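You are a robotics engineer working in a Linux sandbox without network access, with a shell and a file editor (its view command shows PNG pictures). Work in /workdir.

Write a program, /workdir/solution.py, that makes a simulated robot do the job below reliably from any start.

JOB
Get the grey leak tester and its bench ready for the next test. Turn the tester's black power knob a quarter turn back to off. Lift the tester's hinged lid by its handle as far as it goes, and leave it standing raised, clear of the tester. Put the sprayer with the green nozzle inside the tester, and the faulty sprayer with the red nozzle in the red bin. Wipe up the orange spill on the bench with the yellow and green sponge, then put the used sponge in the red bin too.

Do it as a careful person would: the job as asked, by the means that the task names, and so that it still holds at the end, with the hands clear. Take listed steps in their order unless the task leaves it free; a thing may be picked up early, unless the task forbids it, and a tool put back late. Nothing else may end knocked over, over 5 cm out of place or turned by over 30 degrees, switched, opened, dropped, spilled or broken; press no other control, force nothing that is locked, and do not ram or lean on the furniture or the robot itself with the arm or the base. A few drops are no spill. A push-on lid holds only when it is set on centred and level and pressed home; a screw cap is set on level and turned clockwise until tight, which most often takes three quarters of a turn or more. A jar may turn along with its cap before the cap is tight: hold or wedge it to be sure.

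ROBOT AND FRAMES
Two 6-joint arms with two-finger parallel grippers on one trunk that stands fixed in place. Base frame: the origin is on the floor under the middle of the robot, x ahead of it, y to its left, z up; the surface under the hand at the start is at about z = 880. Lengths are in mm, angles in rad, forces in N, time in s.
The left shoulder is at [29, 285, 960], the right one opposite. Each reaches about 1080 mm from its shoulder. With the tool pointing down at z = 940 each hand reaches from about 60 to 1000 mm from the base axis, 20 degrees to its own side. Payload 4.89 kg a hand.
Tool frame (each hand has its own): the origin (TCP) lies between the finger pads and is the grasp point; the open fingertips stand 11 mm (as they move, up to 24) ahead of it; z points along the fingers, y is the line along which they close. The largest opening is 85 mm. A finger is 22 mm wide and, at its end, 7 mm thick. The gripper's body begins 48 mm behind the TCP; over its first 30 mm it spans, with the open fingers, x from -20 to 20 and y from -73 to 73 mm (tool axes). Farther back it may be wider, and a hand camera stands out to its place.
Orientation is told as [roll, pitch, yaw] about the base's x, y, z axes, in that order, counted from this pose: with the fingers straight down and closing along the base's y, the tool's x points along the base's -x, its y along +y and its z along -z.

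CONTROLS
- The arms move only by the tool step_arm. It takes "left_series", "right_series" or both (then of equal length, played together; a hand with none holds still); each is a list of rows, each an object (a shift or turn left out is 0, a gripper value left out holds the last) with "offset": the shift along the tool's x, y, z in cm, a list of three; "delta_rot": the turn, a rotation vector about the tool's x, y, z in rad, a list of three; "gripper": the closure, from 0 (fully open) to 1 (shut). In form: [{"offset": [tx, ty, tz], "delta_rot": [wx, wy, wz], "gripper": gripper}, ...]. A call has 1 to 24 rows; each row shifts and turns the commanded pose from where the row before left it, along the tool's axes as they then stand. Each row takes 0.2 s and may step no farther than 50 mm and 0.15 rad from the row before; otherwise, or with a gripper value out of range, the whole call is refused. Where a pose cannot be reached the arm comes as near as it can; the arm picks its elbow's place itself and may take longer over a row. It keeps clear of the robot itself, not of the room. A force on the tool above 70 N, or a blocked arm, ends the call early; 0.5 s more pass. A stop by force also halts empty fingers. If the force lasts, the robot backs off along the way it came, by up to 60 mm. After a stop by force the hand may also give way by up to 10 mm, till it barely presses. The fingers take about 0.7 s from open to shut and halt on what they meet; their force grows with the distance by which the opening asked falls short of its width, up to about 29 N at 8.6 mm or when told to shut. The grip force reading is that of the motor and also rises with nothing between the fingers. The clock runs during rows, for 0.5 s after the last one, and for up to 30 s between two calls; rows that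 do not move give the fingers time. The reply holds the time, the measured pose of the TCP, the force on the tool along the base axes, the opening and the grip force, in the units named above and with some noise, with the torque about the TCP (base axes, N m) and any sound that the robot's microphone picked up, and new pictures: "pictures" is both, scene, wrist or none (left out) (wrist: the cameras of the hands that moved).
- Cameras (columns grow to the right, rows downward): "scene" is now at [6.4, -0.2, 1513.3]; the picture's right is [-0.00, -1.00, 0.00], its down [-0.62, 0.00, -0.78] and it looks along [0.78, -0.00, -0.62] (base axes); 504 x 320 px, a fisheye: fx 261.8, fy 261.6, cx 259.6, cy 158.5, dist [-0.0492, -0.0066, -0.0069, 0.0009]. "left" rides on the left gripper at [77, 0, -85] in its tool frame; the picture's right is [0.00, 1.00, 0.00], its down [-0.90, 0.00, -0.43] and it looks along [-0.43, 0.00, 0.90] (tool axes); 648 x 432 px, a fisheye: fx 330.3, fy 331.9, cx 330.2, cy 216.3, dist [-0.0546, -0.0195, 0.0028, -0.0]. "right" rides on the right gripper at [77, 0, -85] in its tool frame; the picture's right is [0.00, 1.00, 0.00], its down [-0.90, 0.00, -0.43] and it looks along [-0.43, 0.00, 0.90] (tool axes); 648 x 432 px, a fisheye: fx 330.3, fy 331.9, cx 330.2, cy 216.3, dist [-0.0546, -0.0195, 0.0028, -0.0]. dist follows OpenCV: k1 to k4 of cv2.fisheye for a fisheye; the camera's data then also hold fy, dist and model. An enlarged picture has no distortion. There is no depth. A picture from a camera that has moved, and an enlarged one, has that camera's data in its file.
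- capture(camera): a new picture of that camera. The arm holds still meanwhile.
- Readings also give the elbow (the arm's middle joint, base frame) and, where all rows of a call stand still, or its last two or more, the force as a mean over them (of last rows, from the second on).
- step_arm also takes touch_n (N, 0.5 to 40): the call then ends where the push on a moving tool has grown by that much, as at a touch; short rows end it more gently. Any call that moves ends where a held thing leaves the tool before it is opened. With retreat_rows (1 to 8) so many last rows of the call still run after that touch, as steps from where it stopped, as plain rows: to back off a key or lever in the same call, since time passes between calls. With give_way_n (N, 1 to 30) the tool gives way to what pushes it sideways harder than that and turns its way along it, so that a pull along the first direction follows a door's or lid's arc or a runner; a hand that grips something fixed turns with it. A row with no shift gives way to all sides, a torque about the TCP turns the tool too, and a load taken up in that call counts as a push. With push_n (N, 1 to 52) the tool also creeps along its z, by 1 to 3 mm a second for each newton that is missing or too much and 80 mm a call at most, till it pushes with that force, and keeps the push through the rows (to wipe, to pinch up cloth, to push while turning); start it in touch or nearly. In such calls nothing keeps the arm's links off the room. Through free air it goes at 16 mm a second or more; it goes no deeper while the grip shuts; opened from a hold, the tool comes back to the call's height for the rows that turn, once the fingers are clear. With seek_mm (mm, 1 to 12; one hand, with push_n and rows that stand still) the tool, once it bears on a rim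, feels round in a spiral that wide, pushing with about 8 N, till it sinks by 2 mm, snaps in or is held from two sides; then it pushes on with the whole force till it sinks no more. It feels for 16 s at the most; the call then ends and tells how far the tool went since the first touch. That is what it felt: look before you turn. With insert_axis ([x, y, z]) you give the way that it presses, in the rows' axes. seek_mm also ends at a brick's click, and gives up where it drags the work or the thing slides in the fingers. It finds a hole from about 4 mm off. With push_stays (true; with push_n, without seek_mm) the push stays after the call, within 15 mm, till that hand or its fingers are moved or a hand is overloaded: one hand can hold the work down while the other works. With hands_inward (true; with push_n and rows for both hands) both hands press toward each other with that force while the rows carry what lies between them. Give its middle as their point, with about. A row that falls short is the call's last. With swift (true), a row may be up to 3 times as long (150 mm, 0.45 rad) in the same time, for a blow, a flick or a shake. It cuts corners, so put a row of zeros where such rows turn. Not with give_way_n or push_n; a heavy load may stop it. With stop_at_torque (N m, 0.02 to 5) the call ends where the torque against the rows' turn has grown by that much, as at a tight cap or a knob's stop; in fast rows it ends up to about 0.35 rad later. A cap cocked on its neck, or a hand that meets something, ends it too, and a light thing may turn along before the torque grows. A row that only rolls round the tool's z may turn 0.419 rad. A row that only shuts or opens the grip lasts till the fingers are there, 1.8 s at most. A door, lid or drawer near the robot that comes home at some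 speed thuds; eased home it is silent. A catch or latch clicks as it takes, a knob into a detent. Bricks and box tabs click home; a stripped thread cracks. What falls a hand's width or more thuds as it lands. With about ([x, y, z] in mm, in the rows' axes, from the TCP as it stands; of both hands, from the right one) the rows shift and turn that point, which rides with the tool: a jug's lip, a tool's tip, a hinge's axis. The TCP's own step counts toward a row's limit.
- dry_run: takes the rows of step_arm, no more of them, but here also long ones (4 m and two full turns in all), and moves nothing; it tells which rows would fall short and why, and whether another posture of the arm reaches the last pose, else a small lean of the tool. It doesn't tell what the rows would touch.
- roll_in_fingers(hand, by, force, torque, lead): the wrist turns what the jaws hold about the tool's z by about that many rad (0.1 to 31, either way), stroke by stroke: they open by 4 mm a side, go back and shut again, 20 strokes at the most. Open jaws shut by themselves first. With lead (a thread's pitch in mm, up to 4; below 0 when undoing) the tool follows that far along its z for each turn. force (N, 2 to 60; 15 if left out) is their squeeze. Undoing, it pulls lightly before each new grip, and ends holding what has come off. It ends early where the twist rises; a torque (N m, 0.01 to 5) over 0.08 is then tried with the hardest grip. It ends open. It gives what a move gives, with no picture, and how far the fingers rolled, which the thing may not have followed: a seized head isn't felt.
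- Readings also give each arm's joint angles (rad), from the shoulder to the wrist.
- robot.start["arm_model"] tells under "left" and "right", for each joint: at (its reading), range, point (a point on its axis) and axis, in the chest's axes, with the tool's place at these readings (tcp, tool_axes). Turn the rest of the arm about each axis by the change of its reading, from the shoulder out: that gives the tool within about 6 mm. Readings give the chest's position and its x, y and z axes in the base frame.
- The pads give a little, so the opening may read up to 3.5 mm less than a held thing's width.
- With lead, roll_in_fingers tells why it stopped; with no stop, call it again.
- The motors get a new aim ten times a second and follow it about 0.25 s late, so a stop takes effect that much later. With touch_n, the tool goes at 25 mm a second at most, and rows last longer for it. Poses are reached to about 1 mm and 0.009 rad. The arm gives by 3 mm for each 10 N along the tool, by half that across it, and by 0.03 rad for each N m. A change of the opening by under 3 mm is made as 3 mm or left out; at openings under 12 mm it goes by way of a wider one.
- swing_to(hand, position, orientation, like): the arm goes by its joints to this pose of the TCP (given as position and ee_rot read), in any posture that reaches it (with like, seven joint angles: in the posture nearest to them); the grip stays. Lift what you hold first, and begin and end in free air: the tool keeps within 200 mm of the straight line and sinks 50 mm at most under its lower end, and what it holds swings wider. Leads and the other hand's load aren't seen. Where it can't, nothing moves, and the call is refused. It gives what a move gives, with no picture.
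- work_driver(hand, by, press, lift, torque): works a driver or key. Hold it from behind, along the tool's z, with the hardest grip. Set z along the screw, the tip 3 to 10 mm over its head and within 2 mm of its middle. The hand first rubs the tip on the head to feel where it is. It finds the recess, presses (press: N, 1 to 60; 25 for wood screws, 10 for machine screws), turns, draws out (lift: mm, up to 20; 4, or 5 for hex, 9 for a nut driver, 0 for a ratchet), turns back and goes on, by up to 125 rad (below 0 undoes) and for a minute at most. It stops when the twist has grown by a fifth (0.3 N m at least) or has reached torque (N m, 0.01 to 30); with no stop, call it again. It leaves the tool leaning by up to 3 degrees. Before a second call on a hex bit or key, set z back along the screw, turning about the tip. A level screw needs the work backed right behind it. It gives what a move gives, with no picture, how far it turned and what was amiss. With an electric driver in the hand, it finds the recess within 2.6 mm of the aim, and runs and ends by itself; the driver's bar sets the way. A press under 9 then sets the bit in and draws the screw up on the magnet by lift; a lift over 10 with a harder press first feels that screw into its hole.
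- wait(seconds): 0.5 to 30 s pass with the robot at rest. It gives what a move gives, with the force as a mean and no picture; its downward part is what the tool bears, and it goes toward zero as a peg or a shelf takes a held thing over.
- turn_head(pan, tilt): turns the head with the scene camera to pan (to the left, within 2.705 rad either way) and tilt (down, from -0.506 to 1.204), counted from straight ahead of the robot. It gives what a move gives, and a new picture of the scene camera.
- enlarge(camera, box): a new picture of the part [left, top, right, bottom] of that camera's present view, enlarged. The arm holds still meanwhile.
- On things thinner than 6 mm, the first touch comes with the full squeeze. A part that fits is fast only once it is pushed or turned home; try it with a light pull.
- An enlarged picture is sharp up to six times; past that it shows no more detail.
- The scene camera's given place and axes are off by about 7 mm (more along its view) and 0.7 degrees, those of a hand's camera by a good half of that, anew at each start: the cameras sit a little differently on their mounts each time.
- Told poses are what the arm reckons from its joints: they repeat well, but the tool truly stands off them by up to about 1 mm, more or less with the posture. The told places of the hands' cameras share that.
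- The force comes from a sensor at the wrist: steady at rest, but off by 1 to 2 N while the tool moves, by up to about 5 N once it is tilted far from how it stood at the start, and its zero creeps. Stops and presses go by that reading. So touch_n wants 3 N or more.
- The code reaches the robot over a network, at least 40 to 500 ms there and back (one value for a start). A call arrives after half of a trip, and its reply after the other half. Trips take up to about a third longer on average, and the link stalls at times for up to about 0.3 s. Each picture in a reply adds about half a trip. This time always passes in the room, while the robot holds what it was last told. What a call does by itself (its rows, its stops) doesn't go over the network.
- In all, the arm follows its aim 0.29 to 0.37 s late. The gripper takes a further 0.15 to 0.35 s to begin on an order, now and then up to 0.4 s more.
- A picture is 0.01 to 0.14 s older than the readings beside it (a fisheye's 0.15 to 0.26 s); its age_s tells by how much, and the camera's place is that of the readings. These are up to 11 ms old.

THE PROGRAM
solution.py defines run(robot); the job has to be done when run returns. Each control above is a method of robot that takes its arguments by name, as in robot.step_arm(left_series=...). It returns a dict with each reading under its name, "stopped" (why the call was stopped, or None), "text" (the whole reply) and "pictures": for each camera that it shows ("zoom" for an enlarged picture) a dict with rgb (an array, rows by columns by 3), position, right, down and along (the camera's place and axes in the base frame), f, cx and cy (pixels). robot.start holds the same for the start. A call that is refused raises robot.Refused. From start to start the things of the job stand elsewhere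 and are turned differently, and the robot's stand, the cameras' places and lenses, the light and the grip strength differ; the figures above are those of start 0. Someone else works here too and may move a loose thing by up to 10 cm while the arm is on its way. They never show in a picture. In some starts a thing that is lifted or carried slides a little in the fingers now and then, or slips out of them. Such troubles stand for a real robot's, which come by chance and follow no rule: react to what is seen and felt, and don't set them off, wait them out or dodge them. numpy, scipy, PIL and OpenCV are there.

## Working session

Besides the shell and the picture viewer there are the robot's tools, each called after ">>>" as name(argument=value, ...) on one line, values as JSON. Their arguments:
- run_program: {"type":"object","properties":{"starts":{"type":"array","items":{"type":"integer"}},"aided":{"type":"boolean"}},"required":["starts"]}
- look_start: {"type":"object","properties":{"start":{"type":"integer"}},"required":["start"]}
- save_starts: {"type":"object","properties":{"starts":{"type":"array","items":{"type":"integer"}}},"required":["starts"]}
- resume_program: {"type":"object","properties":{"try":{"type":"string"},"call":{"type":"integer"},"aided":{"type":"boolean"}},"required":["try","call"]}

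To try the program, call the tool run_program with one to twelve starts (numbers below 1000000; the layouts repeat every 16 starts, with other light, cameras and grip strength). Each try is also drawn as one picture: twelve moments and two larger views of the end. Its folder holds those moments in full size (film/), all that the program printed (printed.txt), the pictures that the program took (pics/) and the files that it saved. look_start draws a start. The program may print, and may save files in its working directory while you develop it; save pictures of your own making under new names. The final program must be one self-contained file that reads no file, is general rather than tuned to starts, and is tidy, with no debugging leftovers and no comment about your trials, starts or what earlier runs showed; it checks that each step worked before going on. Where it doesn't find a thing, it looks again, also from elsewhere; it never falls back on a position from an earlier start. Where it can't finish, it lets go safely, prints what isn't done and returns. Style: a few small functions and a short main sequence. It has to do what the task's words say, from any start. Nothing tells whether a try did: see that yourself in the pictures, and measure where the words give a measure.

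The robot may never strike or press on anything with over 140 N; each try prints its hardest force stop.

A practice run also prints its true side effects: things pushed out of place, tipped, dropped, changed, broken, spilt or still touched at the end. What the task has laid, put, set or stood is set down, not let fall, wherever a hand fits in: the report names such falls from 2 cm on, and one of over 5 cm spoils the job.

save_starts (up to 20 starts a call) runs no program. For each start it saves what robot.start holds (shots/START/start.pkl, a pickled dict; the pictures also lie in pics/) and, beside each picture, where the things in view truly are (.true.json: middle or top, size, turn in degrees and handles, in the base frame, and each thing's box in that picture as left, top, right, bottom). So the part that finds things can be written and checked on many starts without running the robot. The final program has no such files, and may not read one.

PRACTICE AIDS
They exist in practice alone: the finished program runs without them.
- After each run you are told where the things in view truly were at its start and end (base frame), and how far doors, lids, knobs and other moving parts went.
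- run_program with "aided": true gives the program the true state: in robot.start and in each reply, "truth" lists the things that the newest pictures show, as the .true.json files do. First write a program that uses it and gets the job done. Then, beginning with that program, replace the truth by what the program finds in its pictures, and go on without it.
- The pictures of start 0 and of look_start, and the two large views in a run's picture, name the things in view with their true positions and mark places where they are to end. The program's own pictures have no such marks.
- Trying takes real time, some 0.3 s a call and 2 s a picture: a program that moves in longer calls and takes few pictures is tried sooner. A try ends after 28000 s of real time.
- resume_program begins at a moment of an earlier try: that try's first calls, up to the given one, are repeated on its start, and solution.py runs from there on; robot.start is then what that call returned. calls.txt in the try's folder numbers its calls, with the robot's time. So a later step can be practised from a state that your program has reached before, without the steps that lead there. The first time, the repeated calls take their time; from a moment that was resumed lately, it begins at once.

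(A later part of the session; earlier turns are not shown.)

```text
stop 2.7302725920446025 [-0.9 -2.5 -1.1] stopped in row 7 (left hand): the force on the tool changed by as much as was asked; the commanded pose now lies on the row's line, as far along as the tool got
match sprayer with the green nozzle 650 [0.77, 0.56] [505.9, -1.8, 880.0, 171.1, -1.0]
match sprayer with the green nozzle 112.5 [0.94] [459.0, 5.8, 880.0, -4.5, 1.0]
match sprayer with the green nozzle 112.5 [0.93] [456.4, 4.0, 880.0, -3.3, 1.0]
down [0. 0. 0.] None
grip 30.7 20.6 124.3
lower [ 0.9 -0.3  0.7] [-0.3  0.7  1.3] [-0.08 -0.06  0.01] 30.4
shows green [-67.] [598.5]
calibrate right [ 4.35  0.53 -3.78] 0.91
calibrate right [ 4.53  0.59 -3.87] 0.9
calibrate right [ 4.53  0.59 -3.87] 0.9
match red bin 650 [0.99] [829.2, -152.2, 880.0, 0.0, 1.0]
match red bin 285.0 [0.99] [829.7, -150.6, 880.0, 0.0, 1.0]
match sprayer with the red nozzle 650 [0.72, 0.65] [405.2, 269.7, 880.0, 0.4, 1.0]
match sprayer with the red nozzle 112.5 [0.85, 0.75] [405.2, 273.5, 880.0, 0.0, 1.0]
match sprayer with the red nozzle 112.5 [0.94, 0.68] [404.8, 267.7, 880.0, -0.4, 1.0]
down [0. 0. 0.] None
grip 30.7 20.6 187.8
bin below 0.96 [ 831.4 -153.2  880.     0.     1. ]
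lower [-0.2 -0.2  2.1] [-0.3 -0.3  1.2] [ 0.01 -0.01  0.  ] 30.7
bin below 0.98 [ 830.6 -153.2  880.     0.     1. ]
shows pale [-35.] [2621.25]
spill [(5794, array([ 477., -219.,  880.])), (100, array([ 422., -244.,  880.]))]
match sponge 650 [0.99, 0.93, 0.87, 0.54] [497.9, -354.5, 880.0, 54.4, 1.0]
match sponge 135.0 [0.97] [500.6, -353.9, 880.0, 52.2, 1.0]
match sponge 135.0 [0.99] [502.2, -358.4, 880.0, 53.3, 1.0]
down [0. 0. 0.] None
grip 34.4 10.6 247.0
press [ 466.5 -124.8  918.4] [ 0.2 -0.8  3.8]
wiped [ 490.67693589 -125.40133222  918.4       ] [-0.2 -1.7  4.1]
spill []
bin below 0.96 [ 833.1 -154.   880.     0.     1. ]
lower [ 0.7 -0.5  3.6] [0.  0.1 2.8] [-0.02  0.02  0.01] 33.5
clings [6327.0]
bin below 0.97 [ 831.4 -154.   880.    -1.1    1. ]
shows sponge [-58.] [6322.5]

start 55: the program ran to its end; ended at 314 s after 164 calls; force stops 0; side effects: none; picture: runs/028_start55/film.png
truly, at the start (base frame, mm): tester power switch middle [648.0, 335.0, 944.0], turned to 90.0 degrees (shut 0.0, open 90.0); tester lid middle [805.0, 220.0, 1109.0], turned to -0.0 degrees (shut 0.0, open 100.0); green tipped sprayer middle [496.0, 61.0, 891.0], turned -95.0 degrees; red tipped sprayer middle [439.0, 325.0, 891.0], turned -90.0 degrees; red reject bin top [885.0, -150.0, 883.0], turned -90.0 degrees; sponge middle [592.0, -443.0, 896.0]
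truly, at the end (base frame, mm): tester power switch middle [648.0, 335.0, 944.0], turned to 0.1 degrees (shut 0.0, open 90.0); tester lid middle [941.0, 220.0, 1233.0], turned to 100.0 degrees (shut 0.0, open 100.0); green tipped sprayer middle [833.0, 227.0, 943.0], turned -123.0 degrees; tester chamber top [808.0, 220.0, 932.0], turned -90.0 degrees; red tipped sprayer middle [886.0, -148.0, 895.0], turned 175.0 degrees; red reject bin top [885.0, -150.0, 883.0], turned -90.0 degrees; sponge middle [918.0, -159.0, 900.0]
truly, parts that move: tester power switch turns from 0 (shut) to 90 (open) degrees: 90 at the start, -0 to 90 on the way, 0.1 at the end; tester lid turns from 0 (shut) to 100 (open) degrees: -0 at the start, -0 to 100 on the way, 100 at the end; sprayer trigger turns from 0 (shut) to 20 (open) degrees: -0 at the start, -0 to -0 on the way, -0 at the end; sprayer trigger turns from 0 (shut) to 20 (open) degrees: -0 at the start, -0 to -0 on the way, -0 at the end; test button slides from 0 (shut) to 4 (open) mm: -0 at the start, -0 to -0 on the way, -0 at the end; top drawer slides from 0 (shut) to 420 (open) mm: 0 at the start, 0 to 0 on the way, 0 at the end; sprayer trigger turns from 0 (shut) to 20 (open) degrees: -0 at the start, -0 to -0 on the way, -0 at the end; middle drawer slides from 0 (shut) to 420 (open) mm: 0 at the start, 0 to 0 on the way, 0 at the end
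.4, 259.9, 880.0, -0.5, 1.0]
calibrate left [ 1.12  0.68 -0.42] 0.71
calibrate left [ 1.25  0.74 -0.53] 0.83
calibrate left [ 1.25  0.74 -0.53] 0.83
match tester 210.0 [0.87] [647.4, 260.8, 880.0, 0.0, 1.0]
knob ['heard: click', 'stopped in row 5 (left hand): the torque grew by the amount asked; the commanded pose is now the measured one'] [0.2 0.5 1. ]
match power knob 75.0 [0.89] [647.5, 333.7, 880.0, 88.5, 1.0]
lid 66 [-7.6 -1.8  0.3] 12.0
push [-6.6 -2.2  0.6] None
stop 1.7225424287290132 [-4.  -2.2  2.5] stopped in row 7 (left hand): the force on the tool changed by as much as was asked; the commanded pose now lies on the row's line, as far along as the tool got
match sprayer with the green nozzle 650 [0.91, 0.54] [504.5, 5.5, 880.0, -4.5, 1.0]
match sprayer with the green nozzle 112.5 [0.94] [505.4, 6.6, 880.0, -4.5, 1.0]
match sprayer with the green nozzle 112.5 [0.93] [507.0, 4.4, 880.0, -4.4, 1.0]
down [0. 0. 0.] None
grip 30.4 24.8 120.2
lower [-0.1 -0.1  0.8] [-0.2 -0.4  0.5] [ 0.08 -0.03  0.02] 30.4
shows green [-65.] [661.5]
calibrate right [ 1.23 -1.38  4.11] 0.35
calibrate right [ 1.23 -1.38  4.11] 0.35
calibrate right [ 1.23 -1.38  4.11] 0.35
match red bin 650 [0.99] [883.9, -151.6, 880.0, 0.0, 1.0]
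match red bin 285.0 [0.99] [884.6, -149.2, 880.0, 0.0, 1.0]
match sprayer with the red nozzle 650 [0.66] [455.2, 267.2, 880.0, -0.7, 1.0]
match sprayer with the red nozzle 112.5 [0.85] [456.1, 271.6, 880.0, 1.1, 1.0]
match sprayer with the red nozzle 112.5 [0.94, 0.68] [455.7, 270.0, 880.0, 0.2, 1.0]
down [0. 0. 0.] None
grip 30.4 25.1 182.5
bin below 0.96 [ 884.6 -151.7  880.     0.     1. ]
lower [ 0.7  0.2 -1.7] [ 0.1 -0.6  0. ] [0.07 0.04 0.04] 30.4
bin below 0.98 [ 8.863e+02 -1.517e+02  8.800e+02 -5.000e-01  1.000e+00]
shows pale [-31.] [2664.0]
spill [(5855, array([ 531., -222.,  880.]))]
match sponge 650 [0.97, 0.94, 0.91, 0.87, 0.75] [587.5, -440.8, 880.0, 68.4, 1.0]
match sponge 135.0 [0.97] [589.9, -440.4, 880.0, 72.7, 1.0]
match sponge 135.0 [0.98] [591.8, -444.2, 880.0, 71.1, 1.0]
down [0. 0. 0.] None
grip 34.4 11.6 242.5
press [ 531.5 -126.   917.7] [-0.7 -1.   3.4]
wiped [ 547.63802559 -126.69469835  917.7       ] [-0.6 -2.9  3.5]
spill []
bin below 0.95 [ 886.3 -152.6  880.    -0.     1. ]
lower [-0.4 -0.6  4.6] [-0.1 -0.5  1.3] [0.09 0.   0.  ] 34.0
lower [-0.  -0.4  3.1] [-0.4 -0.5  2.1] [ 0.08 -0.05 -0.02] 34.0
clings [6396.75]
bin below 0.97 [ 8.846e+02 -1.509e+02  8.800e+02 -5.000e-01  1.000e+00]
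shows sponge [-60.] [6399.0]

start 56: the program ran to its end; ended at 302 s after 164 calls; force stops 0; side effects: none; picture: runs/028_start56/film.png
truly, at the start (base frame, mm): tester power switch middle [698.0, 335.0, 944.0], turned to 90.0 degrees (shut 0.0, open 90.0); tester lid middle [855.0, 220.0, 1109.0], turned to -0.0 degrees (shut 0.0, open 100.0); green tipped sprayer middle [546.0, 61.0, 891.0], turned -95.0 degrees; red tipped sprayer middle [489.0, 325.0, 891.0], turned -90.0 degrees; red reject bin top [935.0, -150.0, 883.0], turned -90.0 degrees; sponge middle [532.0, -420.0, 896.0]
truly, at the end (base frame, mm): tester power switch middle [698.0, 335.0, 944.0], turned to -0.0 degrees (shut 0.0, open 90.0); tester lid middle [991.0, 220.0, 1233.0], turned to 100.0 degrees (shut 0.0, open 100.0); green tipped sprayer middle [885.0, 225.0, 943.0], turned -125.0 degrees; tester chamber top [858.0, 220.0, 932.0], turned -90.0 degrees; red tipped sprayer middle [937.0, -148.0, 895.0], turned 175.0 degrees; red reject bin top [934.0, -150.0, 883.0], turned -90.0 degrees; sponge middle [977.0, -158.0, 900.0]
truly, parts that move: tester power switch turns from 0 (shut) to 90 (open) degrees: 90 at the start, -0 to 90 on the way, -0 at the end; tester lid turns from 0 (shut) to 100 (open) degrees: -0 at the start, -0 to 100 on the way, 100 at the end; sprayer trigger turns from 0 (shut) to 20 (open) degrees: -0 at the start, -0 to -0 on the way, -0 at the end; sprayer trigger turns from 0 (shut) to 20 (open) degrees: -0 at the start, -0 to -0 on the way, -0 at the end; test button slides from 0 (shut) to 4 (open) mm: -0 at the start, -0 to -0 on the way, -0 at the end; top drawer slides from 0 (shut) to 420 (open) mm: 0 at the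 start, 0 to 0 on the way, 0 at the end; sprayer trigger turns from 0 (shut) to 20 (open) degrees: -0 at the start, -0 to -0 on the way, -0 at the end; middle drawer slides from 0 (shut) to 420 (open) mm: 0 at the start, 0 to 0 on the way, 0 at the end
80.0, 0.0, 1.0]
calibrate left [-4.2  -4.46 10.43] 0.52
calibrate left [-4.12 -4.42 10.31] 0.7
calibrate left [-4.12 -4.42 10.31] 0.7
match tester 210.0 [0.87] [697.4, 259.8, 880.0, 0.0, 1.0]
knob ['head pan, tilt: [-0.101, 0.44]', 'stopped in row 5 (left hand): the torque grew by the amount asked; the commanded pose is now the measured one'] [1.7 2.  1.1]
match power knob 75.0 [0.88] [697.0, 332.9, 880.0, 89.6, 1.0]
lid 62 [-8.2  1.5 -2. ] 12.0
push [-4.9  2.9 -2.4] None
stop 1.3313162669573246 [-2.   2.5 -1.5] stopped in row 8 (left hand): the force on the tool changed by as much as was asked; the commanded pose now lies on the row's line, as far along as the tool got
match sprayer with the green nozzle 650 [0.85, 0.41] [554.0, 5.6, 880.0, -5.1, 1.0]
match sprayer with the green nozzle 112.5 [0.93] [556.0, 5.8, 880.0, -4.0, 1.0]
match sprayer with the green nozzle 112.5 [0.93] [556.9, 3.3, 880.0, -2.7, 1.0]
down [0. 0. 0.] None
grip 30.4 26.3 116.3
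lower [ 1.  -0.2  2.6] [-0.2  0.2  0.8] [ 0.1  -0.07  0.01] 30.0
shows green [-63.] [758.25]
calibrate right [-1.83 -0.33  2.05] 0.86
calibrate right [-1.83 -0.33  2.05] 0.61
calibrate right [-1.83 -0.33  2.05] 0.61
match red bin 650 [0.99] [942.4, -152.4, 880.0, 0.0, 1.0]
match red bin 285.0 [0.99] [938.5, -151.4, 880.0, 0.0, 1.0]
match sprayer with the red nozzle 650 [0.67] [505.0, 261.8, 880.0, 0.4, 1.0]
match sprayer with the red nozzle 112.5 [0.85] [506.2, 265.5, 880.0, 1.1, 1.0]
match sprayer with the red nozzle 112.5 [0.94, 0.67] [506.3, 269.5, 880.0, 0.2, 1.0]
down [0. 0. 0.] None
grip 30.8 27.2 175.7
bin below 0.95 [ 933.4 -153.1  880.     0.     1. ]
lower [ 1.   0.5 -2.7] [ 0.   0.4 -0.8] [-0.04  0.    0.  ] 30.4
bin below 0.97 [ 9.368e+02 -1.514e+02  8.800e+02  5.000e-01  1.000e+00]
shows pale [-33.] [2578.5]
spill [(5839, array([ 582., -225.,  880.]))]
match sponge 650 [0.99, 0.96, 0.84, 0.73] [532.3, -422.5, 880.0, -20.5, 1.0]
match sponge 135.0 [0.96] [535.0, -423.5, 880.0, -18.9, 1.0]
match sponge 135.0 [0.98] [530.5, -420.9, 880.0, -18.9, 1.0]
down [0. 0. 0.] None
grip 33.5 11.9 232.5
press [ 584.  -130.1  918.1] [ 0.2 -0.5  3.4]
wiped [ 599.44385027 -130.17647059  918.1       ] [ 0.4 -2.   2.8]
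spill []
bin below 0.96 [ 9.368e+02 -1.531e+02  8.800e+02  5.000e-01  1.000e+00]
lower [-0.3  1.6  4.7] [1.  1.  1.7] [-0.09  0.11 -0.02] 32.8
lower [-0.7  0.8  2.7] [0.9 0.9 2.7] [-0.04  0.11  0.01] 32.8
clings [6444.0]
bin below 0.96 [ 936.8 -152.3  880.     0.     1. ]
shows sponge [-62.] [6441.75]

start 57: the program ran to its end; ended at 381 s after 167 calls; force stops 0; side effects: none; picture: runs/028_start57/film.png
truly, at the start (base frame, mm): tester power switch middle [698.0, 335.0, 944.0], turned to 90.0 degrees (shut 0.0, open 90.0); tester lid middle [855.0, 220.0, 1109.0], turned to -0.0 degrees (shut 0.0, open 100.0); green tipped sprayer middle [546.0, 61.0, 891.0], turned -95.0 degrees; red tipped sprayer middle [489.0, 325.0, 891.0], turned -90.0 degrees; red reject bin top [935.0, -150.0, 883.0], turned -90.0 degrees; sponge middle [675.0, -314.0, 896.0]
truly, at the end (base frame, mm): tester power switch middle [698.0, 335.0, 944.0], turned to -0.0 degrees (shut 0.0, open 90.0); tester lid middle [991.0, 220.0, 1233.0], turned to 100.0 degrees (shut 0.0, open 100.0); green tipped sprayer middle [885.0, 227.0, 943.0], turned -126.0 degrees; tester chamber top [858.0, 220.0, 932.0], turned -90.0 degrees; red tipped sprayer middle [938.0, -148.0, 895.0], turned 175.0 degrees; red reject bin top [935.0, -150.0, 883.0], turned -90.0 degrees; sponge middle [978.0, -157.0, 900.0]
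truly, parts that move: tester power switch turns from 0 (shut) to 90 (open) degrees: 90 at the start, -0 to 90 on the way, -0 at the end; tester lid turns from 0 (shut) to 100 (open) degrees: -0 at the start, -0 to 100 on the way, 100 at the end; sprayer trigger turns from 0 (shut) to 20 (open) degrees: -0 at the start, -0 to -0 on the way, -0 at the end; sprayer trigger turns from 0 (shut) to 20 (open) degrees: -0 at the start, -0 to -0 on the way, -0 at the end; test button slides from 0 (shut) to 4 (open) mm: -0 at the start, -0 to -0 on the way, -0 at the end; top drawer slides from 0 (shut) to 420 (open) mm: 0 at the start, 0 to 0 on the way, 0 at the end; sprayer trigger turns from 0 (shut) to 20 (open) degrees: -0 at the start, -0 to -0 on the way, -0 at the end; middle drawer slides from 0 (shut) to 420 (open) mm: 0 at the start, 0 to 0 on the way, 0 at the end
9 ] 0.25
calibrate left [-1.21  1.53  0.93] 0.12
calibrate left [-1.12  1.58  0.79] 0.13
match tester 210.0 [0.85] [698.1, 259.4, 880.0, 0.0, 1.0]
knob ['head pan, tilt: [0.375, 0.562]', 'stopped in row 5 (left hand): the torque grew by the amount asked; the commanded pose is now the measured one'] [0.5 0.1 0.8]
match power knob 75.0 [0.88] [697.7, 331.9, 880.0, 89.1, 1.0]
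lid 62 [-8.5  1.4 -2.6] 12.2
push [-4.6  0.4 -0.9] None
stop 2.2299207993971084 [-2.4 -0.7 -2.1] stopped in row 7 (left hand): the force on the tool changed by as much as was asked; the commanded pose now lies on the row's line, as far along as the tool got
match sprayer with the green nozzle 650 [0.57, 0.21] [596.7, -9.9, 880.0, 158.4, -1.0]
match sprayer with the green nozzle 112.5 [0.93] [560.4, 0.7, 880.0, -4.5, 1.0]
match sprayer with the green nozzle 112.5 [0.93] [556.6, 2.7, 880.0, -2.7, 1.0]
down [0. 0. 0.] None
grip 30.4 38.0 143.9
lower [0.4 1.  3.3] [-0.8 -0.1  0.7] [ 0.08 -0.16  0.  ] 30.4
shows green [-67.] [612.0]
calibrate right [-6.2   2.56  8.01] 0.4
calibrate right [-6.13  2.62  7.89] 0.39
calibrate right [-6.13  2.62  7.89] 0.39
match red bin 650 [0.99] [943.4, -153.7, 880.0, 0.0, 1.0]
match red bin 285.0 [0.99] [942.5, -153.7, 880.0, 0.0, 1.0]
match sprayer with the red nozzle 650 [0.52] [503.0, 260.0, 880.0, 0.0, 1.0]
match sprayer with the red nozzle 112.5 [0.85] [506.9, 264.7, 880.0, 1.1, 1.0]
match sprayer with the red nozzle 112.5 [0.93, 0.67] [505.3, 269.5, 880.0, 0.2, 1.0]
down [0. 0. 0.] None
grip 30.4 38.0 221.2
bin below 0.93 [ 9.357e+02 -1.528e+02  8.800e+02 -5.000e-01  1.000e+00]
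bin below 0.92 [ 9.348e+02 -1.528e+02  8.800e+02 -5.000e-01  1.000e+00]
lower [ 1.1 -0.5 -2.8] [-1.   0.1  1.2] [-0.02 -0.07  0.02] 30.1
bin below 0.97 [ 938.2 -151.1  880.    -0.     1. ]
shows pale [-32.] [2616.75]
spill [(5821, array([ 582., -224.,  880.]))]
match sponge 650 [0.98, 0.84, 0.78] [674.4, -317.8, 880.0, 12.2, 1.0]
match sponge 135.0 [0.96] [677.4, -318.1, 880.0, 14.4, 1.0]
match sponge 135.0 [0.98] [674.3, -314.9, 880.0, 13.3, 1.0]
down [0. 0. 0.] None
grip 31.4 12.7 300.1
press [ 581.7 -130.7  919.3] [-0.1  0.   3.6]
wiped [ 599.84164479 -129.83727034  919.3       ] [-0.4 -2.4  3.9]
spill []
bin below 0.95 [ 938.2 -152.8  880.    -0.     1. ]
lower [0.1 1.2 7.2] [-1.1  0.4  2.9] [-0.04 -0.14  0.  ] 31.4
lower [-0.4  0.4  5.6] [-0.8  0.5  3.7] [ 0.02 -0.14 -0.01] 31.4
clings [6493.5]
bin below 0.96 [ 937.4 -151.1  880.     0.     1. ]
shows sponge [-62.] [6491.25]

start 58: the program ran to its end; ended at 301 s after 164 calls; force stops 0; side effects: none; picture: runs/028_start58/film.png
truly, at the start (base frame, mm): tester power switch middle [598.0, 335.0, 944.0], turned to 90.0 degrees (shut 0.0, open 90.0); tester lid middle [755.0, 220.0, 1109.0], turned to -0.0 degrees (shut 0.0, open 100.0); green tipped sprayer middle [446.0, 61.0, 891.0], turned -95.0 degrees; red tipped sprayer middle [389.0, 325.0, 891.0], turned -90.0 degrees; red reject bin top [835.0, -150.0, 883.0], turned -90.0 degrees; sponge middle [555.0, -348.0, 896.0]
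truly, at the end (base frame, mm): tester power switch middle [598.0, 335.0, 944.0], turned to 0.0 degrees (shut 0.0, open 90.0); tester lid middle [891.0, 220.0, 1233.0], turned to 100.0 degrees (shut 0.0, open 100.0); green tipped sprayer middle [784.0, 226.0, 943.0], turned -123.0 degrees; tester chamber top [758.0, 220.0, 932.0], turned -90.0 degrees; red reject bin top [833.0, -150.0, 883.0], turned -90.0 degrees; sponge middle [889.0, -158.0, 900.0]
truly, parts that move: tester power switch turns from 0 (shut) to 90 (open) degrees: 90 at the start, -0 to 90 on the way, 0 at the end; tester lid turns from 0 (shut) to 100 (open) degrees: -0 at the start, -0 to 100 on the way, 100 at the end; sprayer trigger turns from 0 (shut) to 20 (open) degrees: -0 at the start, -0 to -0 on the way, -0 at the end; sprayer trigger turns from 0 (shut) to 20 (open) degrees: -0 at the start, -0 to -0 on the way, -0 at the end; sprayer trigger turns from 0 (shut) to 20 (open) degrees: -0 at the start, -0 to -0 on the way, -0 at the end; test button slides from 0 (shut) to 4 (open) mm: -0 at the start, -0 to -0 on the way, -0 at the end; top drawer slides from 0 (shut) to 420 (open) mm: 0 at the start, 0 to 0 on the way, 0 at the end; middle drawer slides from 0 (shut) to 420 (open) mm: 0 at the start, 0 to 0 on the way, 0 at the end
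atch tester 210.0 [0.91] [598.3, 261.4, 880.0, 0.0, 1.0]
calibrate left [-4.9  -0.93  9.63] 0.84
calibrate left [-4.93 -0.93  9.6 ] 0.97
calibrate left [-4.93 -0.93  9.6 ] 0.97
match tester 210.0 [0.85] [597.3, 259.2, 880.0, 0.0, 1.0]
knob ['head pan, tilt: [-0.202, 0.794]', 'stopped in row 5 (left hand): the torque grew by the amount asked; the commanded pose is now the measured one'] [ 1.5  2.2 -0.4]
match power knob 75.0 [0.89] [597.5, 332.0, 880.0, -89.8, 1.0]
lid 68 [-8.6  3.  -2.6] 12.0
push [-7.1  1.8 -3.5] None
stop 2.0941686991977555 [-4.4  3.4 -1.9] stopped in row 7 (left hand): the force on the tool changed by as much as was asked; the commanded pose now lies on the row's line, as far along as the tool got
match sprayer with the green nozzle 650 [0.76, 0.54] [502.7, -4.2, 880.0, 168.9, -1.0]
match sprayer with the green nozzle 112.5 [0.93] [457.5, 4.1, 880.0, -4.5, 1.0]
match sprayer with the green nozzle 112.5 [0.93] [456.7, 2.7, 880.0, -3.3, 1.0]
down [0. 0. 0.] None
grip 30.4 22.5 116.5
lower [ 1.7 -1.1  0.4] [ 0.3 -0.3  0.8] [0.   0.07 0.  ] 30.4
shows green [-65.] [659.25]
calibrate right [2.4  0.36 6.48] 0.32
calibrate right [2.11 0.2  6.87] 0.34
calibrate right [2.11 0.2  6.87] 0.34
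match red bin 650 [0.99] [833.1, -151.1, 880.0, 0.0, 1.0]
match red bin 285.0 [0.99] [833.2, -149.7, 880.0, 0.0, 1.0]
match sprayer with the red nozzle 650 [0.65] [404.0, 267.3, 880.0, -1.3, 1.0]
match sprayer with the red nozzle 112.5 [0.85, 0.74] [404.1, 270.5, 880.0, 1.1, 1.0]
match sprayer with the red nozzle 112.5 [0.94, 0.67] [403.7, 269.3, 880.0, 0.2, 1.0]
down [0. 0. 0.] None
grip 30.4 22.8 176.6
bin below 0.95 [ 834.  -152.3  880.     0.     1. ]
lower [-1.  -0.1 -1. ] [-0.5  0.  -0.8] [ 0.03 -0.08 -0.02] 30.4
bin below 0.97 [ 830.6 -151.4  880.     0.     1. ]
shows pale [-33.] [2621.25]
spill [(5827, array([ 480., -221.,  880.]))]
match sponge 650 [0.98, 0.91, 0.88, 0.5] [549.1, -346.4, 880.0, -3.8, 1.0]
match sponge 135.0 [0.96] [553.3, -347.0, 880.0, -2.2, 1.0]
match sponge 135.0 [0.99] [552.8, -347.3, 880.0, -2.2, 1.0]
down [0. 0. 0.] None
grip 34.4 11.4 232.8
press [ 480.1 -126.   918.7] [-0.2  0.3  3.6]
wiped [ 496.74924471 -126.27190332  918.7       ] [-0.2 -1.4  2.7]
spill []
bin below 0.95 [ 834.  -152.3  880.     0.     1. ]
lower [1.  0.1 4.3] [-0.4 -0.4  2.4] [0.12 0.01 0.01] 33.6
lower [0.4 0.3 3.2] [-1.2  0.6  3.2] [-0.07 -0.13 -0.01] 33.6
clings [6430.5]
bin below 0.97 [ 834.  -151.4  880.     0.     1. ]
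shows sponge [-56.] [6504.75]

start 61: the program ran to its end; ended at 324 s after 178 calls; force stops 0; side effects: none; picture: runs/028_start61/film.png
truly, at the start (base frame, mm): tester power switch middle [598.0, 385.0, 944.0], turned to 90.0 degrees (shut 0.0, open 90.0); tester lid middle [755.0, 270.0, 1109.0], turned to -0.0 degrees (shut 0.0, open 100.0); green tipped sprayer middle [446.0, 111.0, 891.0], turned -95.0 degrees; red tipped sprayer middle [389.0, 375.0, 891.0], turned -90.0 degrees; red reject bin top [835.0, -100.0, 883.0], turned -90.0 degrees; sponge middle [686.0, -322.0, 896.0]
truly, at the end (base frame, mm): tester power switch middle [598.0, 385.0, 944.0], turned to 0.0 degrees (shut 0.0, open 90.0); tester lid middle [891.0, 270.0, 1233.0], turned to 100.0 degrees (shut 0.0, open 100.0); green tipped sprayer middle [783.0, 274.0, 943.0], turned -125.0 degrees; tester chamber top [758.0, 270.0, 932.0], turned -90.0 degrees; red tipped sprayer middle [832.0, -97.0, 895.0], turned 176.0 degrees; red reject bin top [833.0, -99.0, 883.0], turned -89.0 degrees; sponge middle [865.0, -107.0, 900.0]
truly, parts that move: tester power switch turns from 0 (shut) to 90 (open) degrees: 90 at the start, -0 to 90 on the way, 0 at the end; tester lid turns from 0 (shut) to 100 (open) degrees: -0 at the start, -0 to 100 on the way, 100 at the end; sprayer trigger turns from 0 (shut) to 20 (open) degrees: -0 at the start, -0 to -0 on the way, -0 at the end; sprayer trigger turns from 0 (shut) to 20 (open) degrees: -0 at the start, -0 to -0 on the way, -0 at the end; test button slides from 0 (shut) to 4 (open) mm: -0 at the start, -0 to -0 on the way, -0 at the end; top drawer slides from 0 (shut) to 420 (open) mm: 0 at the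 start, 0 to 0 on the way, 0 at the end; sprayer trigger turns from 0 (shut) to 20 (open) degrees: -0 at the start, -0 to -0 on the way, -0 at the end; middle drawer slides from 0 (shut) to 420 (open) mm: 0 at the start, 0 to 0 on the way, 0 at the end
.0 [0.86] [598.2, 311.0, 880.0, -1.1, 1.0]
knob ['heard: click', 'stopped in row 6 (left hand): the torque grew by the amount asked; the commanded pose is now the measured one'] [1.8 1.2 1.8]
match power knob 75.0 [0.9] [598.0, 383.8, 880.0, -90.0, 1.0]
lid 70 [-8.7  6.2  0.1] 11.5
push [-6.  -0.3  1. ] None
stop 2.003311366754267 [-3.9 -2.7  3.1] stopped in row 7 (left hand): the force on the tool changed by as much as was asked; the commanded pose now lies on the row's line, as far along as the tool got
match sprayer with the green nozzle 650 [0.65, 0.54] [493.0, 44.8, 880.0, 158.9, -1.0]
match sprayer with the green nozzle 112.5 [0.94] [455.7, 55.5, 880.0, -5.1, 1.0]
match sprayer with the green nozzle 112.5 [0.93] [455.8, 54.7, 880.0, -4.5, 1.0]
down [0. 0. 0.] None
grip 30.4 31.5 114.7
lower [0.4 0.1 3.7] [-0.1 -0.2  0.9] [ 0.03 -0.01 -0.03] 30.1
shows green [-65.] [713.25]
calibrate right [ 0.18  3.53 -1.66] 0.53
calibrate right [ 0.27  3.59 -1.81] 0.53
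calibrate right [ 0.21  3.52 -1.64] 0.41
match red bin 650 [0.99] [831.8, -101.0, 880.0, -0.5, 1.0]
match red bin 285.0 [0.99] [831.2, -99.7, 880.0, -0.5, 1.0]
match sprayer with the red nozzle 650 [0.65] [402.9, 319.3, 880.0, 0.4, 1.0]
match sprayer with the red nozzle 112.5 [0.83, 0.74] [403.6, 324.0, 880.0, 0.2, 1.0]
match sprayer with the red nozzle 112.5 [0.94, 0.67] [405.3, 319.2, 880.0, 0.2, 1.0]
down [0. 0. 0.] None
grip 30.4 31.5 173.2
bin below 0.94 [ 832.9 -103.1  880.    -0.     1. ]
lower [ 0.8  0.7 -3.4] [-0.3  0.5  0.3] [-0.07  0.11  0.  ] 30.1
bin below 0.98 [ 832.  -101.4  880.    -0.     1. ]
shows pale [-33.] [2607.75]
spill [(5848, array([ 480., -171.,  880.]))]
match sponge 650 [0.96, 0.94, 0.81] [677.9, -319.0, 880.0, -26.2, 1.0]
match sponge 135.0 [0.97] [680.9, -319.4, 880.0, -30.0, 1.0]
match sponge 135.0 [0.98] [684.0, -320.6, 880.0, -28.4, 1.0]
down [0. 0. 0.] None
grip 32.8 11.5 228.7
press [480.6 -75.  918.4] [0.  0.1 3.5]
wiped [496.20580913 -76.01493776 918.4       ] [ 0.5 -1.6  3.1]
spill []
bin below 0.95 [ 833.7 -101.4  880.     1.1    1. ]
lower [-0.8  0.   4.8] [0.4 0.4 2.1] [-0.01  0.1  -0.01] 32.4
lower [-1.4  0.   2.5] [0.3 0.3 3. ] [ 0.    0.05 -0.02] 32.4
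clings [25476.75]
bin below 0.95 [ 833.7 -102.3  880.     1.1    1. ]
lower [ 0.   1.1 10.3] [ 0.2 -0.1  2.6] [ 0.    0.02 -0.02] 32.0
lower [0.2 1.  8.2] [0.6 0.3 3.4] [-0.06  0.09 -0.02] 32.4
clings [6336.0]
bin below 0.97 [ 8.329e+02 -1.023e+02  8.800e+02  5.000e-01  1.000e+00]
shows sponge [-61.] [6417.0]

start 62: the program ran to its end; ended at 345 s after 187 calls; force stops 0; side effects: none; picture: runs/028_start62/film.png
truly, at the start (base frame, mm): tester power switch middle [598.0, 285.0, 944.0], turned to 90.0 degrees (shut 0.0, open 90.0); tester lid middle [755.0, 170.0, 1109.0], turned to -0.0 degrees (shut 0.0, open 100.0); green tipped sprayer middle [446.0, 11.0, 891.0], turned -95.0 degrees; red tipped sprayer middle [389.0, 275.0, 891.0], turned -90.0 degrees; red reject bin top [835.0, -200.0, 883.0], turned -90.0 degrees; sponge middle [642.0, -489.0, 896.0]
truly, at the end (base frame, mm): tester power switch middle [598.0, 285.0, 944.0], turned to 0.0 degrees (shut 0.0, open 90.0); tester lid middle [891.0, 170.0, 1233.0], turned to 100.0 degrees (shut 0.0, open 100.0); green tipped sprayer middle [783.0, 175.0, 943.0], turned -123.0 degrees; tester chamber top [758.0, 170.0, 932.0], turned -90.0 degrees; red tipped sprayer middle [833.0, -197.0, 895.0], turned 173.0 degrees; red reject bin top [834.0, -200.0, 883.0], turned -90.0 degrees; sponge middle [888.0, -204.0, 900.0]
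truly, parts that move: tester power switch turns from 0 (shut) to 90 (open) degrees: 90 at the start, -0 to 90 on the way, 0 at the end; tester lid turns from 0 (shut) to 100 (open) degrees: -0 at the start, -0 to 100 on the way, 100 at the end; sprayer trigger turns from 0 (shut) to 20 (open) degrees: -0 at the start, -0 to -0 on the way, -0 at the end; sprayer trigger turns from 0 (shut) to 20 (open) degrees: -0 at the start, -0 to -0 on the way, -0 at the end; sprayer trigger turns from 0 (shut) to 20 (open) degrees: -0 at the start, -0 to -0 on the way, -0 at the end; test button slides from 0 (shut) to 4 (open) mm: -0 at the start, -0 to -0 on the way, -0 at the end; top drawer slides from 0 (shut) to 420 (open) mm: 0 at the start, 0 to 0 on the way, 0 at the end; middle drawer slides from 0 (shut) to 420 (open) mm: 0 at the start, 0 to 0 on the way, 0 at the end
ked; the commanded pose now lies on the row's line, as far along as the tool got
match sprayer with the green nozzle 650 [0.77, 0.51, 0.19, 0.17, 0.16] [502.4, -53.1, 880.0, 171.6, -1.0]
match sprayer with the green nozzle 112.5 [0.74] [502.6, -53.1, 880.0, 169.5, -1.0]
match sprayer with the green nozzle 112.5 [0.93] [457.5, -46.9, 880.0, -3.3, 1.0]
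match sprayer with the green nozzle 112.5 [0.92] [456.3, -47.0, 880.0, -2.2, 1.0]
down [0. 0. 0.] None
grip 30.4 44.9 128.4
lower [ 1.3 -1.2  0.7] [-0.5  0.5  0.3] [-0.08 -0.07  0.02] 30.4
shows green [-64.] [731.25]
calibrate right [-1.12  1.89  7.25] 0.96
calibrate right [-1.12  1.89  7.25] 0.96
calibrate right [-1.09  1.89  7.27] 0.83
match red bin 650 [0.98] [843.5, -199.9, 880.0, -0.5, 1.0]
match red bin 285.0 [0.98] [843.4, -198.5, 880.0, -0.5, 1.0]
match sprayer with the red nozzle 650 [0.79, 0.7] [408.3, 222.6, 880.0, 0.0, 1.0]
match sprayer with the red nozzle 112.5 [0.88] [409.4, 225.3, 880.0, 0.5, 1.0]
match sprayer with the red nozzle 112.5 [0.94, 0.68] [405.2, 220.6, 880.0, 0.2, 1.0]
match sprayer with the red nozzle 112.5 [0.94, 0.68] [404.4, 221.8, 880.0, -0.9, 1.0]
down [0. 0. 0.] None
grip 30.4 44.6 195.2
bin below 0.94 [ 834.9 -201.9  880.    -0.     1. ]
bin below 0.93 [ 834.9 -201.9  880.    -1.1    1. ]
lower [-1.3  0.1 -2.2] [-0.1 -0.3 -0.4] [ 0.04 -0.02 -0.02] 30.4
bin below 0.97 [ 8.349e+02 -2.002e+02  8.800e+02 -5.000e-01  1.000e+00]
shows pale [-35.] [2574.0]
spill [(5936, array([ 482., -270.,  880.]))]
match sponge 650 [0.85, 0.85, 0.74, 0.69] [770.3, -674.6, 880.0, -90.0, 1.0]
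match sponge 135.0 [] []
match sponge 135.0 [0.73] [337.9, 505.5, 880.0, 78.0, 1.0]
match sponge 135.0 [0.71] [775.5, 568.5, 880.0, 54.5, 1.0]
match sponge 135.0 [0.87] [635.4, -490.6, 880.0, -0.7, 1.0]
match sponge 650 [0.94] [638.8, -477.5, 880.0, 18.9, 1.0]
match sponge 135.0 [0.97] [640.8, -480.6, 880.0, 12.7, 1.0]
match sponge 135.0 [0.98] [640.3, -488.6, 880.0, 12.2, 1.0]
match sponge 135.0 [0.98] [641.1, -488.7, 880.0, 11.6, 1.0]
down [0. 0. 0.] None
grip 31.9 11.9 273.3
press [ 483.2 -174.8  919.6] [-0.9 -0.7  3.7]
wiped [ 499.65836299 -174.95231317  919.6       ] [ 0.  -2.1  2.9]
spill []
bin below 0.96 [ 8.341e+02 -2.011e+02  8.800e+02 -5.000e-01  1.000e+00]
lower [ 0.5 -0.1  6. ] [-0.4 -0.3  2. ] [ 0.09 -0.03  0.  ] 31.5
lower [-0.   0.1  4. ] [ 0.1 -0.1  2.9] [0.05 0.   0.  ] 31.5
clings [6549.75]
bin below 0.96 [ 8.349e+02 -2.002e+02  8.800e+02 -5.000e-01  1.000e+00]
shows sponge [-57.] [6500.25]

start 63: the program ran to its end; ended at 307 s after 166 calls; force stops 0; side effects: none; picture: runs/028_start63/film.png
truly, at the start (base frame, mm): tester power switch middle [648.0, 335.0, 944.0], turned to 90.0 degrees (shut 0.0, open 90.0); tester lid middle [805.0, 220.0, 1109.0], turned to -0.0 degrees (shut 0.0, open 100.0); green tipped sprayer middle [496.0, 61.0, 891.0], turned -95.0 degrees; red tipped sprayer middle [439.0, 325.0, 891.0], turned -90.0 degrees; red reject bin top [885.0, -150.0, 883.0], turned -90.0 degrees; sponge middle [675.0, -207.0, 896.0]
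truly, at the end (base frame, mm): tester power switch middle [648.0, 335.0, 944.0], turned to 0.0 degrees (shut 0.0, open 90.0); tester lid middle [941.0, 220.0, 1233.0], turned to 100.0 degrees (shut 0.0, open 100.0); green tipped sprayer middle [833.0, 228.0, 943.0], turned -124.0 degrees; tester chamber top [808.0, 220.0, 932.0], turned -90.0 degrees; red tipped sprayer middle [886.0, -151.0, 894.0], turned 173.0 degrees; red reject bin top [884.0, -150.0, 883.0], turned -90.0 degrees; sponge middle [918.0, -157.0, 905.0]
truly, parts that move: tester power switch turns from 0 (shut) to 90 (open) degrees: 90 at the start, -0 to 90 on the way, 0 at the end; tester lid turns from 0 (shut) to 100 (open) degrees: -0 at the start, -0 to 100 on the way, 100 at the end; sprayer trigger turns from 0 (shut) to 20 (open) degrees: -0 at the start, -0 to -0 on the way, -0 at the end; sprayer trigger turns from 0 (shut) to 20 (open) degrees: -0 at the start, -0 to -0 on the way, -0 at the end; test button slides from 0 (shut) to 4 (open) mm: -0 at the start, -0 to -0 on the way, -0 at the end; top drawer slides from 0 (shut) to 420 (open) mm: 0 at the start, 0 to 0 on the way, 0 at the end; sprayer trigger turns from 0 (shut) to 20 (open) degrees: -0 at the start, -0 to -0 on the way, -0 at the end; middle drawer slides from 0 (shut) to 420 (open) mm: 0 at the start, 0 to 0 on the way, 0 at the end
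 -0.5, 1.0]
match tester 210.0 [0.91] [653.3, 255.5, 880.0, 0.0, 1.0]
calibrate left [-3.49  3.4   8.38] 1.0
calibrate left [-3.37  3.45  8.29] 0.86
calibrate left [-3.37  3.45  8.29] 0.86
match tester 210.0 [0.86] [647.9, 260.7, 880.0, 0.0, 1.0]
knob ['heard: click', 'stopped in row 5 (left hand): the torque grew by the amount asked; the commanded pose is now the measured one'] [ 0.9 -0.1  2.5]
match power knob 75.0 [0.89] [648.3, 333.3, 880.0, -90.0, 1.0]
lid 66 [-9.3  0.4 -0.1] 12.1
push [-5.5  0.2  0.8] None
stop 1.3861080851252898 [-2.4 -0.3  3.9] stopped in row 8 (left hand): the force on the tool changed by as much as was asked; the commanded pose now lies on the row's line, as far along as the tool got
match sprayer with the green nozzle 650 [0.78, 0.54] [555.0, -4.0, 880.0, 170.5, -1.0]
match sprayer with the green nozzle 112.5 [0.93] [508.2, 3.4, 880.0, -4.5, 1.0]
match sprayer with the green nozzle 112.5 [0.93] [507.2, 4.0, 880.0, -3.3, 1.0]
down [0. 0. 0.] None
grip 30.4 28.5 117.5
lower [-0.6  0.8  0.5] [-0.4 -0.2  0.6] [ 0.04 -0.1  -0.01] 30.4
shows green [-65.] [695.25]
calibrate right [-0.85  0.94 -1.54] 1.1
calibrate right [-0.78  0.94 -1.48] 1.1
calibrate right [-0.78  0.94 -1.48] 1.1
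match red bin 650 [0.99] [885.5, -154.5, 880.0, -0.5, 1.0]
match red bin 285.0 [0.99] [883.9, -153.4, 880.0, 0.0, 1.0]
match sprayer with the red nozzle 650 [] []
match sprayer with the red nozzle 650 [0.83, 0.7] [455.6, 268.5, 880.0, 0.5, 1.0]
match sprayer with the red nozzle 112.5 [0.92] [456.1, 270.3, 880.0, 0.5, 1.0]
match sprayer with the red nozzle 112.5 [0.94, 0.67] [455.4, 270.8, 880.0, -0.4, 1.0]
down [0. 0. 0.] None
grip 30.8 29.3 182.1
bin below 0.95 [ 883.9 -152.6  880.     0.     1. ]
lower [ 0.2  0.8 -2.5] [ 0.9  0.2 -0.3] [-0.01  0.09 -0.05] 30.4
bin below 0.97 [ 883.9 -151.7  880.     0.     1. ]
shows pale [-31.] [2637.0]
spill [(5792, array([ 530., -221.,  880.]))]
match sponge 650 [0.95, 0.83, 0.74] [669.3, -208.2, 880.0, -5.6, 1.0]
match sponge 135.0 [0.97] [672.0, -208.3, 880.0, -11.1, 1.0]
match sponge 135.0 [0.99] [672.5, -205.8, 880.0, -8.9, 1.0]
down [0. 0. 0.] None
grip 33.9 11.3 239.9
press [ 531.4 -126.   917.6] [ 0.2 -0.2  2.3]
wiped [ 547.13863216 -126.41589649  917.6       ] [ 0.5 -1.6  3.5]
spill []
bin below 0.95 [ 8.856e+02 -1.517e+02  8.800e+02 -5.000e-01  1.000e+00]
lower [0.5 0.5 3.5] [-0.2  0.3  1.8] [0.   0.01 0.  ] 33.1
clings [6891.75]
bin below 0.97 [ 884.8 -151.7  880.     0.     1. ]
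shows sponge [-63.] [6815.25]

start 51: the program ran to its end; ended at 311 s after 168 calls; force stops 0; side effects: none; picture: runs/028_start51/film.png
truly, at the start (base frame, mm): tester power switch middle [698.0, 335.0, 944.0], turned to 90.0 degrees (shut 0.0, open 90.0); tester lid middle [855.0, 220.0, 1109.0], turned to -0.0 degrees (shut 0.0, open 100.0); green tipped sprayer middle [546.0, 61.0, 891.0], turned -95.0 degrees; red tipped sprayer middle [489.0, 325.0, 891.0], turned -90.0 degrees; red reject bin top [935.0, -150.0, 883.0], turned -90.0 degrees; sponge middle [720.0, -178.0, 896.0]
truly, at the end (base frame, mm): tester power switch middle [698.0, 335.0, 944.0], turned to 0.0 degrees (shut 0.0, open 90.0); tester lid middle [991.0, 220.0, 1233.0], turned to 100.0 degrees (shut 0.0, open 100.0); green tipped sprayer middle [886.0, 229.0, 943.0], turned -126.0 degrees; tester chamber top [858.0, 220.0, 932.0], turned -90.0 degrees; red tipped sprayer middle [935.0, -156.0, 894.0], turned 167.0 degrees; red reject bin top [933.0, -150.0, 883.0], turned -90.0 degrees; sponge middle [977.0, -159.0, 905.0]
truly, parts that move: tester power switch turns from 0 (shut) to 90 (open) degrees: 90 at the start, -0 to 90 on the way, 0 at the end; tester lid turns from 0 (shut) to 100 (open) degrees: -0 at the start, -0 to 100 on the way, 100 at the end; sprayer trigger turns from 0 (shut) to 20 (open) degrees: -0 at the start, -0 to -0 on the way, -0 at the end; sprayer trigger turns from 0 (shut) to 20 (open) degrees: -0 at the start, -0 to -0 on the way, -0 at the end; test button slides from 0 (shut) to 4 (open) mm: -0 at the start, -0 to -0 on the way, -0 at the end; top drawer slides from 0 (shut) to 420 (open) mm: 0 at the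 start, 0 to 0 on the way, 0 at the end; sprayer trigger turns from 0 (shut) to 20 (open) degrees: -0 at the start, -0 to -0 on the way, -0 at the end; middle drawer slides from 0 (shut) to 420 (open) mm: 0 at the start, 0 to 0 on the way, 0 at the end
-1.73] 0.21
match tester 210.0 [0.89] [698.2, 259.5, 880.0, 0.0, 1.0]
knob ['head pan, tilt: [0.307, 0.429]', 'stopped in row 5 (left hand): the torque grew by the amount asked; the commanded pose is now the measured one'] [ 1.2  2.1 -0.5]
match power knob 75.0 [0.91] [698.3, 332.8, 880.0, 88.9, 1.0]
lid 62 [-10.3   1.2  -3.2] 12.1
push [-7.4  3.8 -6.3] None
stop 2.675920237085776 [-4.8  3.4 -3.5] stopped in row 6 (left hand): the force on the tool changed by as much as was asked; the commanded pose now lies on the row's line, as far along as the tool got
match sprayer with the green nozzle 650 [0.61, 0.14] [595.2, -6.8, 880.0, 158.4, -1.0]
match sprayer with the green nozzle 112.5 [0.93] [559.4, 3.4, 880.0, -4.0, 1.0]
match sprayer with the green nozzle 112.5 [0.93] [557.5, 2.6, 880.0, -3.3, 1.0]
down [0. 0. 0.] None
grip 30.4 41.1 119.4
lower [-0.1  0.8  4.4] [-0.3  0.1  1.9] [ 0.07 -0.05  0.01] 30.1
lower [0.2 0.8 4.5] [0.5 0.4 1.4] [-0.01 -0.03  0.  ] 30.1
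shows green [-63.] [699.75]
calibrate right [ 0.29 -4.06  3.25] 1.06
calibrate right [ 0.33 -4.06  3.28] 0.93
calibrate right [ 0.33 -4.06  3.28] 0.93
match red bin 650 [0.99] [939.2, -149.5, 880.0, 0.0, 1.0]
match red bin 285.0 [0.99] [940.3, -148.1, 880.0, 0.0, 1.0]
match sprayer with the red nozzle 650 [0.73] [502.8, 266.9, 880.0, 1.3, 1.0]
match sprayer with the red nozzle 112.5 [0.86] [504.3, 270.8, 880.0, 1.6, 1.0]
match sprayer with the red nozzle 112.5 [0.94, 0.68] [506.1, 270.3, 880.0, 0.7, 1.0]
down [0. 0. 0.] None
grip 30.8 40.7 180.8
bin below 0.95 [ 9.327e+02 -1.532e+02  8.800e+02  5.000e-01  1.000e+00]
bin below 0.95 [ 932.7 -153.2  880.     0.     1. ]
lower [-0.3 -1.7  0.8] [-0.5 -0.3 -1.3] [ 0.06 -0.07  0.01] 30.8
bin below 0.97 [ 936.1 -151.5  880.     0.     1. ]
shows pale [-33.] [2571.75]
spill [(5874, array([ 582., -223.,  880.]))]
match sponge 650 [0.97, 0.85, 0.76] [717.8, -177.1, 880.0, 1.1, 1.0]
match sponge 135.0 [0.97] [720.7, -176.0, 880.0, 0.0, 1.0]
match sponge 135.0 [0.97] [720.1, -178.3, 880.0, -1.1, 1.0]
down [0. 0. 0.] None
grip 32.8 11.8 242.4
press [ 582.9 -127.2  919. ] [0. 0. 3.]
wiped [ 599.85172414 -128.5         919.        ] [-0.8 -2.1  3. ]
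spill []
bin below 0.95 [ 9.378e+02 -1.532e+02  8.800e+02  5.000e-01  1.000e+00]
lower [-0.6  0.7  6.6] [0.  0.3 1.7] [ 0.05 -0.05  0.02] 31.7
lower [-0.6  0.5  4.9] [0.  0.5 2.3] [ 0.03 -0.03  0.  ] 31.7
clings [7227.0]
bin below 0.96 [ 9.369e+02 -1.515e+02  8.800e+02  5.000e-01  1.000e+00]
shows sponge [-61.] [6808.5]

start 59: the program ran to its end; ended at 308 s after 170 calls; force stops 0; side effects: none; picture: runs/028_start59/film.png
truly, at the start (base frame, mm): tester power switch middle [698.0, 385.0, 944.0], turned to 90.0 degrees (shut 0.0, open 90.0); tester lid middle [855.0, 270.0, 1109.0], turned to -0.0 degrees (shut 0.0, open 100.0); green tipped sprayer middle [546.0, 111.0, 891.0], turned -95.0 degrees; red tipped sprayer middle [489.0, 375.0, 891.0], turned -90.0 degrees; red reject bin top [935.0, -100.0, 883.0], turned -90.0 degrees; sponge middle [676.0, -265.0, 896.0]
truly, at the end (base frame, mm): tester power switch middle [698.0, 385.0, 944.0], turned to 0.0 degrees (shut 0.0, open 90.0); tester lid middle [991.0, 270.0, 1233.0], turned to 100.0 degrees (shut 0.0, open 100.0); green tipped sprayer middle [883.0, 276.0, 943.0], turned -124.0 degrees; tester chamber top [858.0, 270.0, 932.0], turned -90.0 degrees; red tipped sprayer middle [934.0, -98.0, 895.0], turned 175.0 degrees; red reject bin top [933.0, -99.0, 883.0], turned -89.0 degrees; sponge middle [975.0, -105.0, 900.0]
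truly, parts that move: tester power switch turns from 0 (shut) to 90 (open) degrees: 90 at the start, -0 to 90 on the way, 0 at the end; tester lid turns from 0 (shut) to 100 (open) degrees: -0 at the start, -0 to 100 on the way, 100 at the end; sprayer trigger turns from 0 (shut) to 20 (open) degrees: -0 at the start, -0 to -0 on the way, -0 at the end; sprayer trigger turns from 0 (shut) to 20 (open) degrees: -0 at the start, -0 to -0 on the way, -0 at the end; test button slides from 0 (shut) to 4 (open) mm: -0 at the start, -0 to -0 on the way, -0 at the end; top drawer slides from 0 (shut) to 420 (open) mm: 0 at the start, 0 to 0 on the way, 0 at the end; sprayer trigger turns from 0 (shut) to 20 (open) degrees: -0 at the start, -0 to -0 on the way, -0 at the end; middle drawer slides from 0 (shut) to 420 (open) mm: 0 at the start, 0 to 0 on the way, 0 at the end
rate left [ 0.31  2.11 -2.81] 0.14
match tester 210.0 [0.87] [696.3, 310.3, 880.0, 0.0, 1.0]
knob ['head pan, tilt: [0.394, 0.799]', 'stopped in row 5 (left hand): the torque grew by the amount asked; the commanded pose is now the measured one'] [0.  0.3 0.8]
match power knob 75.0 [0.9] [696.1, 383.0, 880.0, -90.0, 1.0]
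lid 62 [-9.1  0.8 -1.4] 12.1
push [-5.9  1.  -1.4] None
stop 0.9726353614062924 [-2.9  1.2 -1. ] stopped in row 7 (left hand): the force on the tool changed by as much as was asked; the commanded pose now lies on the row's line, as far along as the tool got
match sprayer with the green nozzle 650 [0.63, 0.27] [589.8, 45.9, 880.0, 159.5, -1.0]
match sprayer with the green nozzle 112.5 [0.93] [552.5, 55.7, 880.0, -3.5, 1.0]
match sprayer with the green nozzle 112.5 [0.92] [555.4, 53.8, 880.0, -3.3, 1.0]
down [0. 0. 0.] None
grip 30.4 24.5 115.6
lower [ 0.1 -0.8  1. ] [-0.4 -0.7  0.7] [ 0.15 -0.06 -0.01] 30.4
shows green [-66.] [616.5]
calibrate right [-3.26 -4.52  5.67] 0.28
calibrate right [-3.26 -4.52  5.67] 0.28
calibrate right [-3.26 -4.52  5.67] 0.28
match red bin 650 [0.99] [929.7, -98.3, 880.0, 0.0, 1.0]
match red bin 285.0 [0.99] [930.0, -96.4, 880.0, 0.0, 1.0]
match sprayer with the red nozzle 650 [] []
match sprayer with the red nozzle 650 [0.85, 0.72] [500.6, 320.0, 880.0, 1.3, 1.0]
match sprayer with the red nozzle 112.5 [0.92] [501.8, 321.9, 880.0, 1.1, 1.0]
match sprayer with the red nozzle 112.5 [0.94, 0.67] [505.1, 320.9, 880.0, 0.2, 1.0]
down [0. 0. 0.] None
grip 30.8 25.0 179.7
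bin below 0.96 [ 934.2 -101.5  880.     0.     1. ]
bin below 0.96 [ 934.2 -101.5  880.     0.     1. ]
lower [ 0.3 -0.3 -4. ] [0.2 0.  1. ] [-0.07  0.07  0.  ] 30.4
bin below 0.97 [ 9.342e+02 -1.007e+02  8.800e+02  5.000e-01  1.000e+00]
shows pale [-33.] [2630.25]
spill [(5841, array([ 579., -171.,  880.]))]
match sponge 650 [0.96, 0.86, 0.85] [667.1, -262.6, 880.0, 2.2, 1.0]
match sponge 135.0 [0.97] [671.3, -261.2, 880.0, 6.2, 1.0]
match sponge 135.0 [0.98] [674.0, -265.0, 880.0, 4.5, 1.0]
down [0. 0. 0.] None
grip 32.8 11.5 240.3
press [579.3 -76.2 917.5] [0.1 0.1 3.4]
wiped [596.3639576  -76.67844523 917.5       ] [-0.1 -1.7  2.8]
spill []
bin below 0.95 [ 9.351e+02 -1.024e+02  8.800e+02  5.000e-01  1.000e+00]
lower [0.4 1.1 5.2] [-0.3  0.9  2.9] [-0.06 -0.06 -0.04] 32.4
lower [0.3 0.1 3.8] [0.2 1.3 3.1] [-0.09  0.   -0.03] 32.4
clings [6486.75]
bin below 0.96 [ 9.351e+02 -1.007e+02  8.800e+02  5.000e-01  1.000e+00]
shows sponge [-63.] [6432.75]
```

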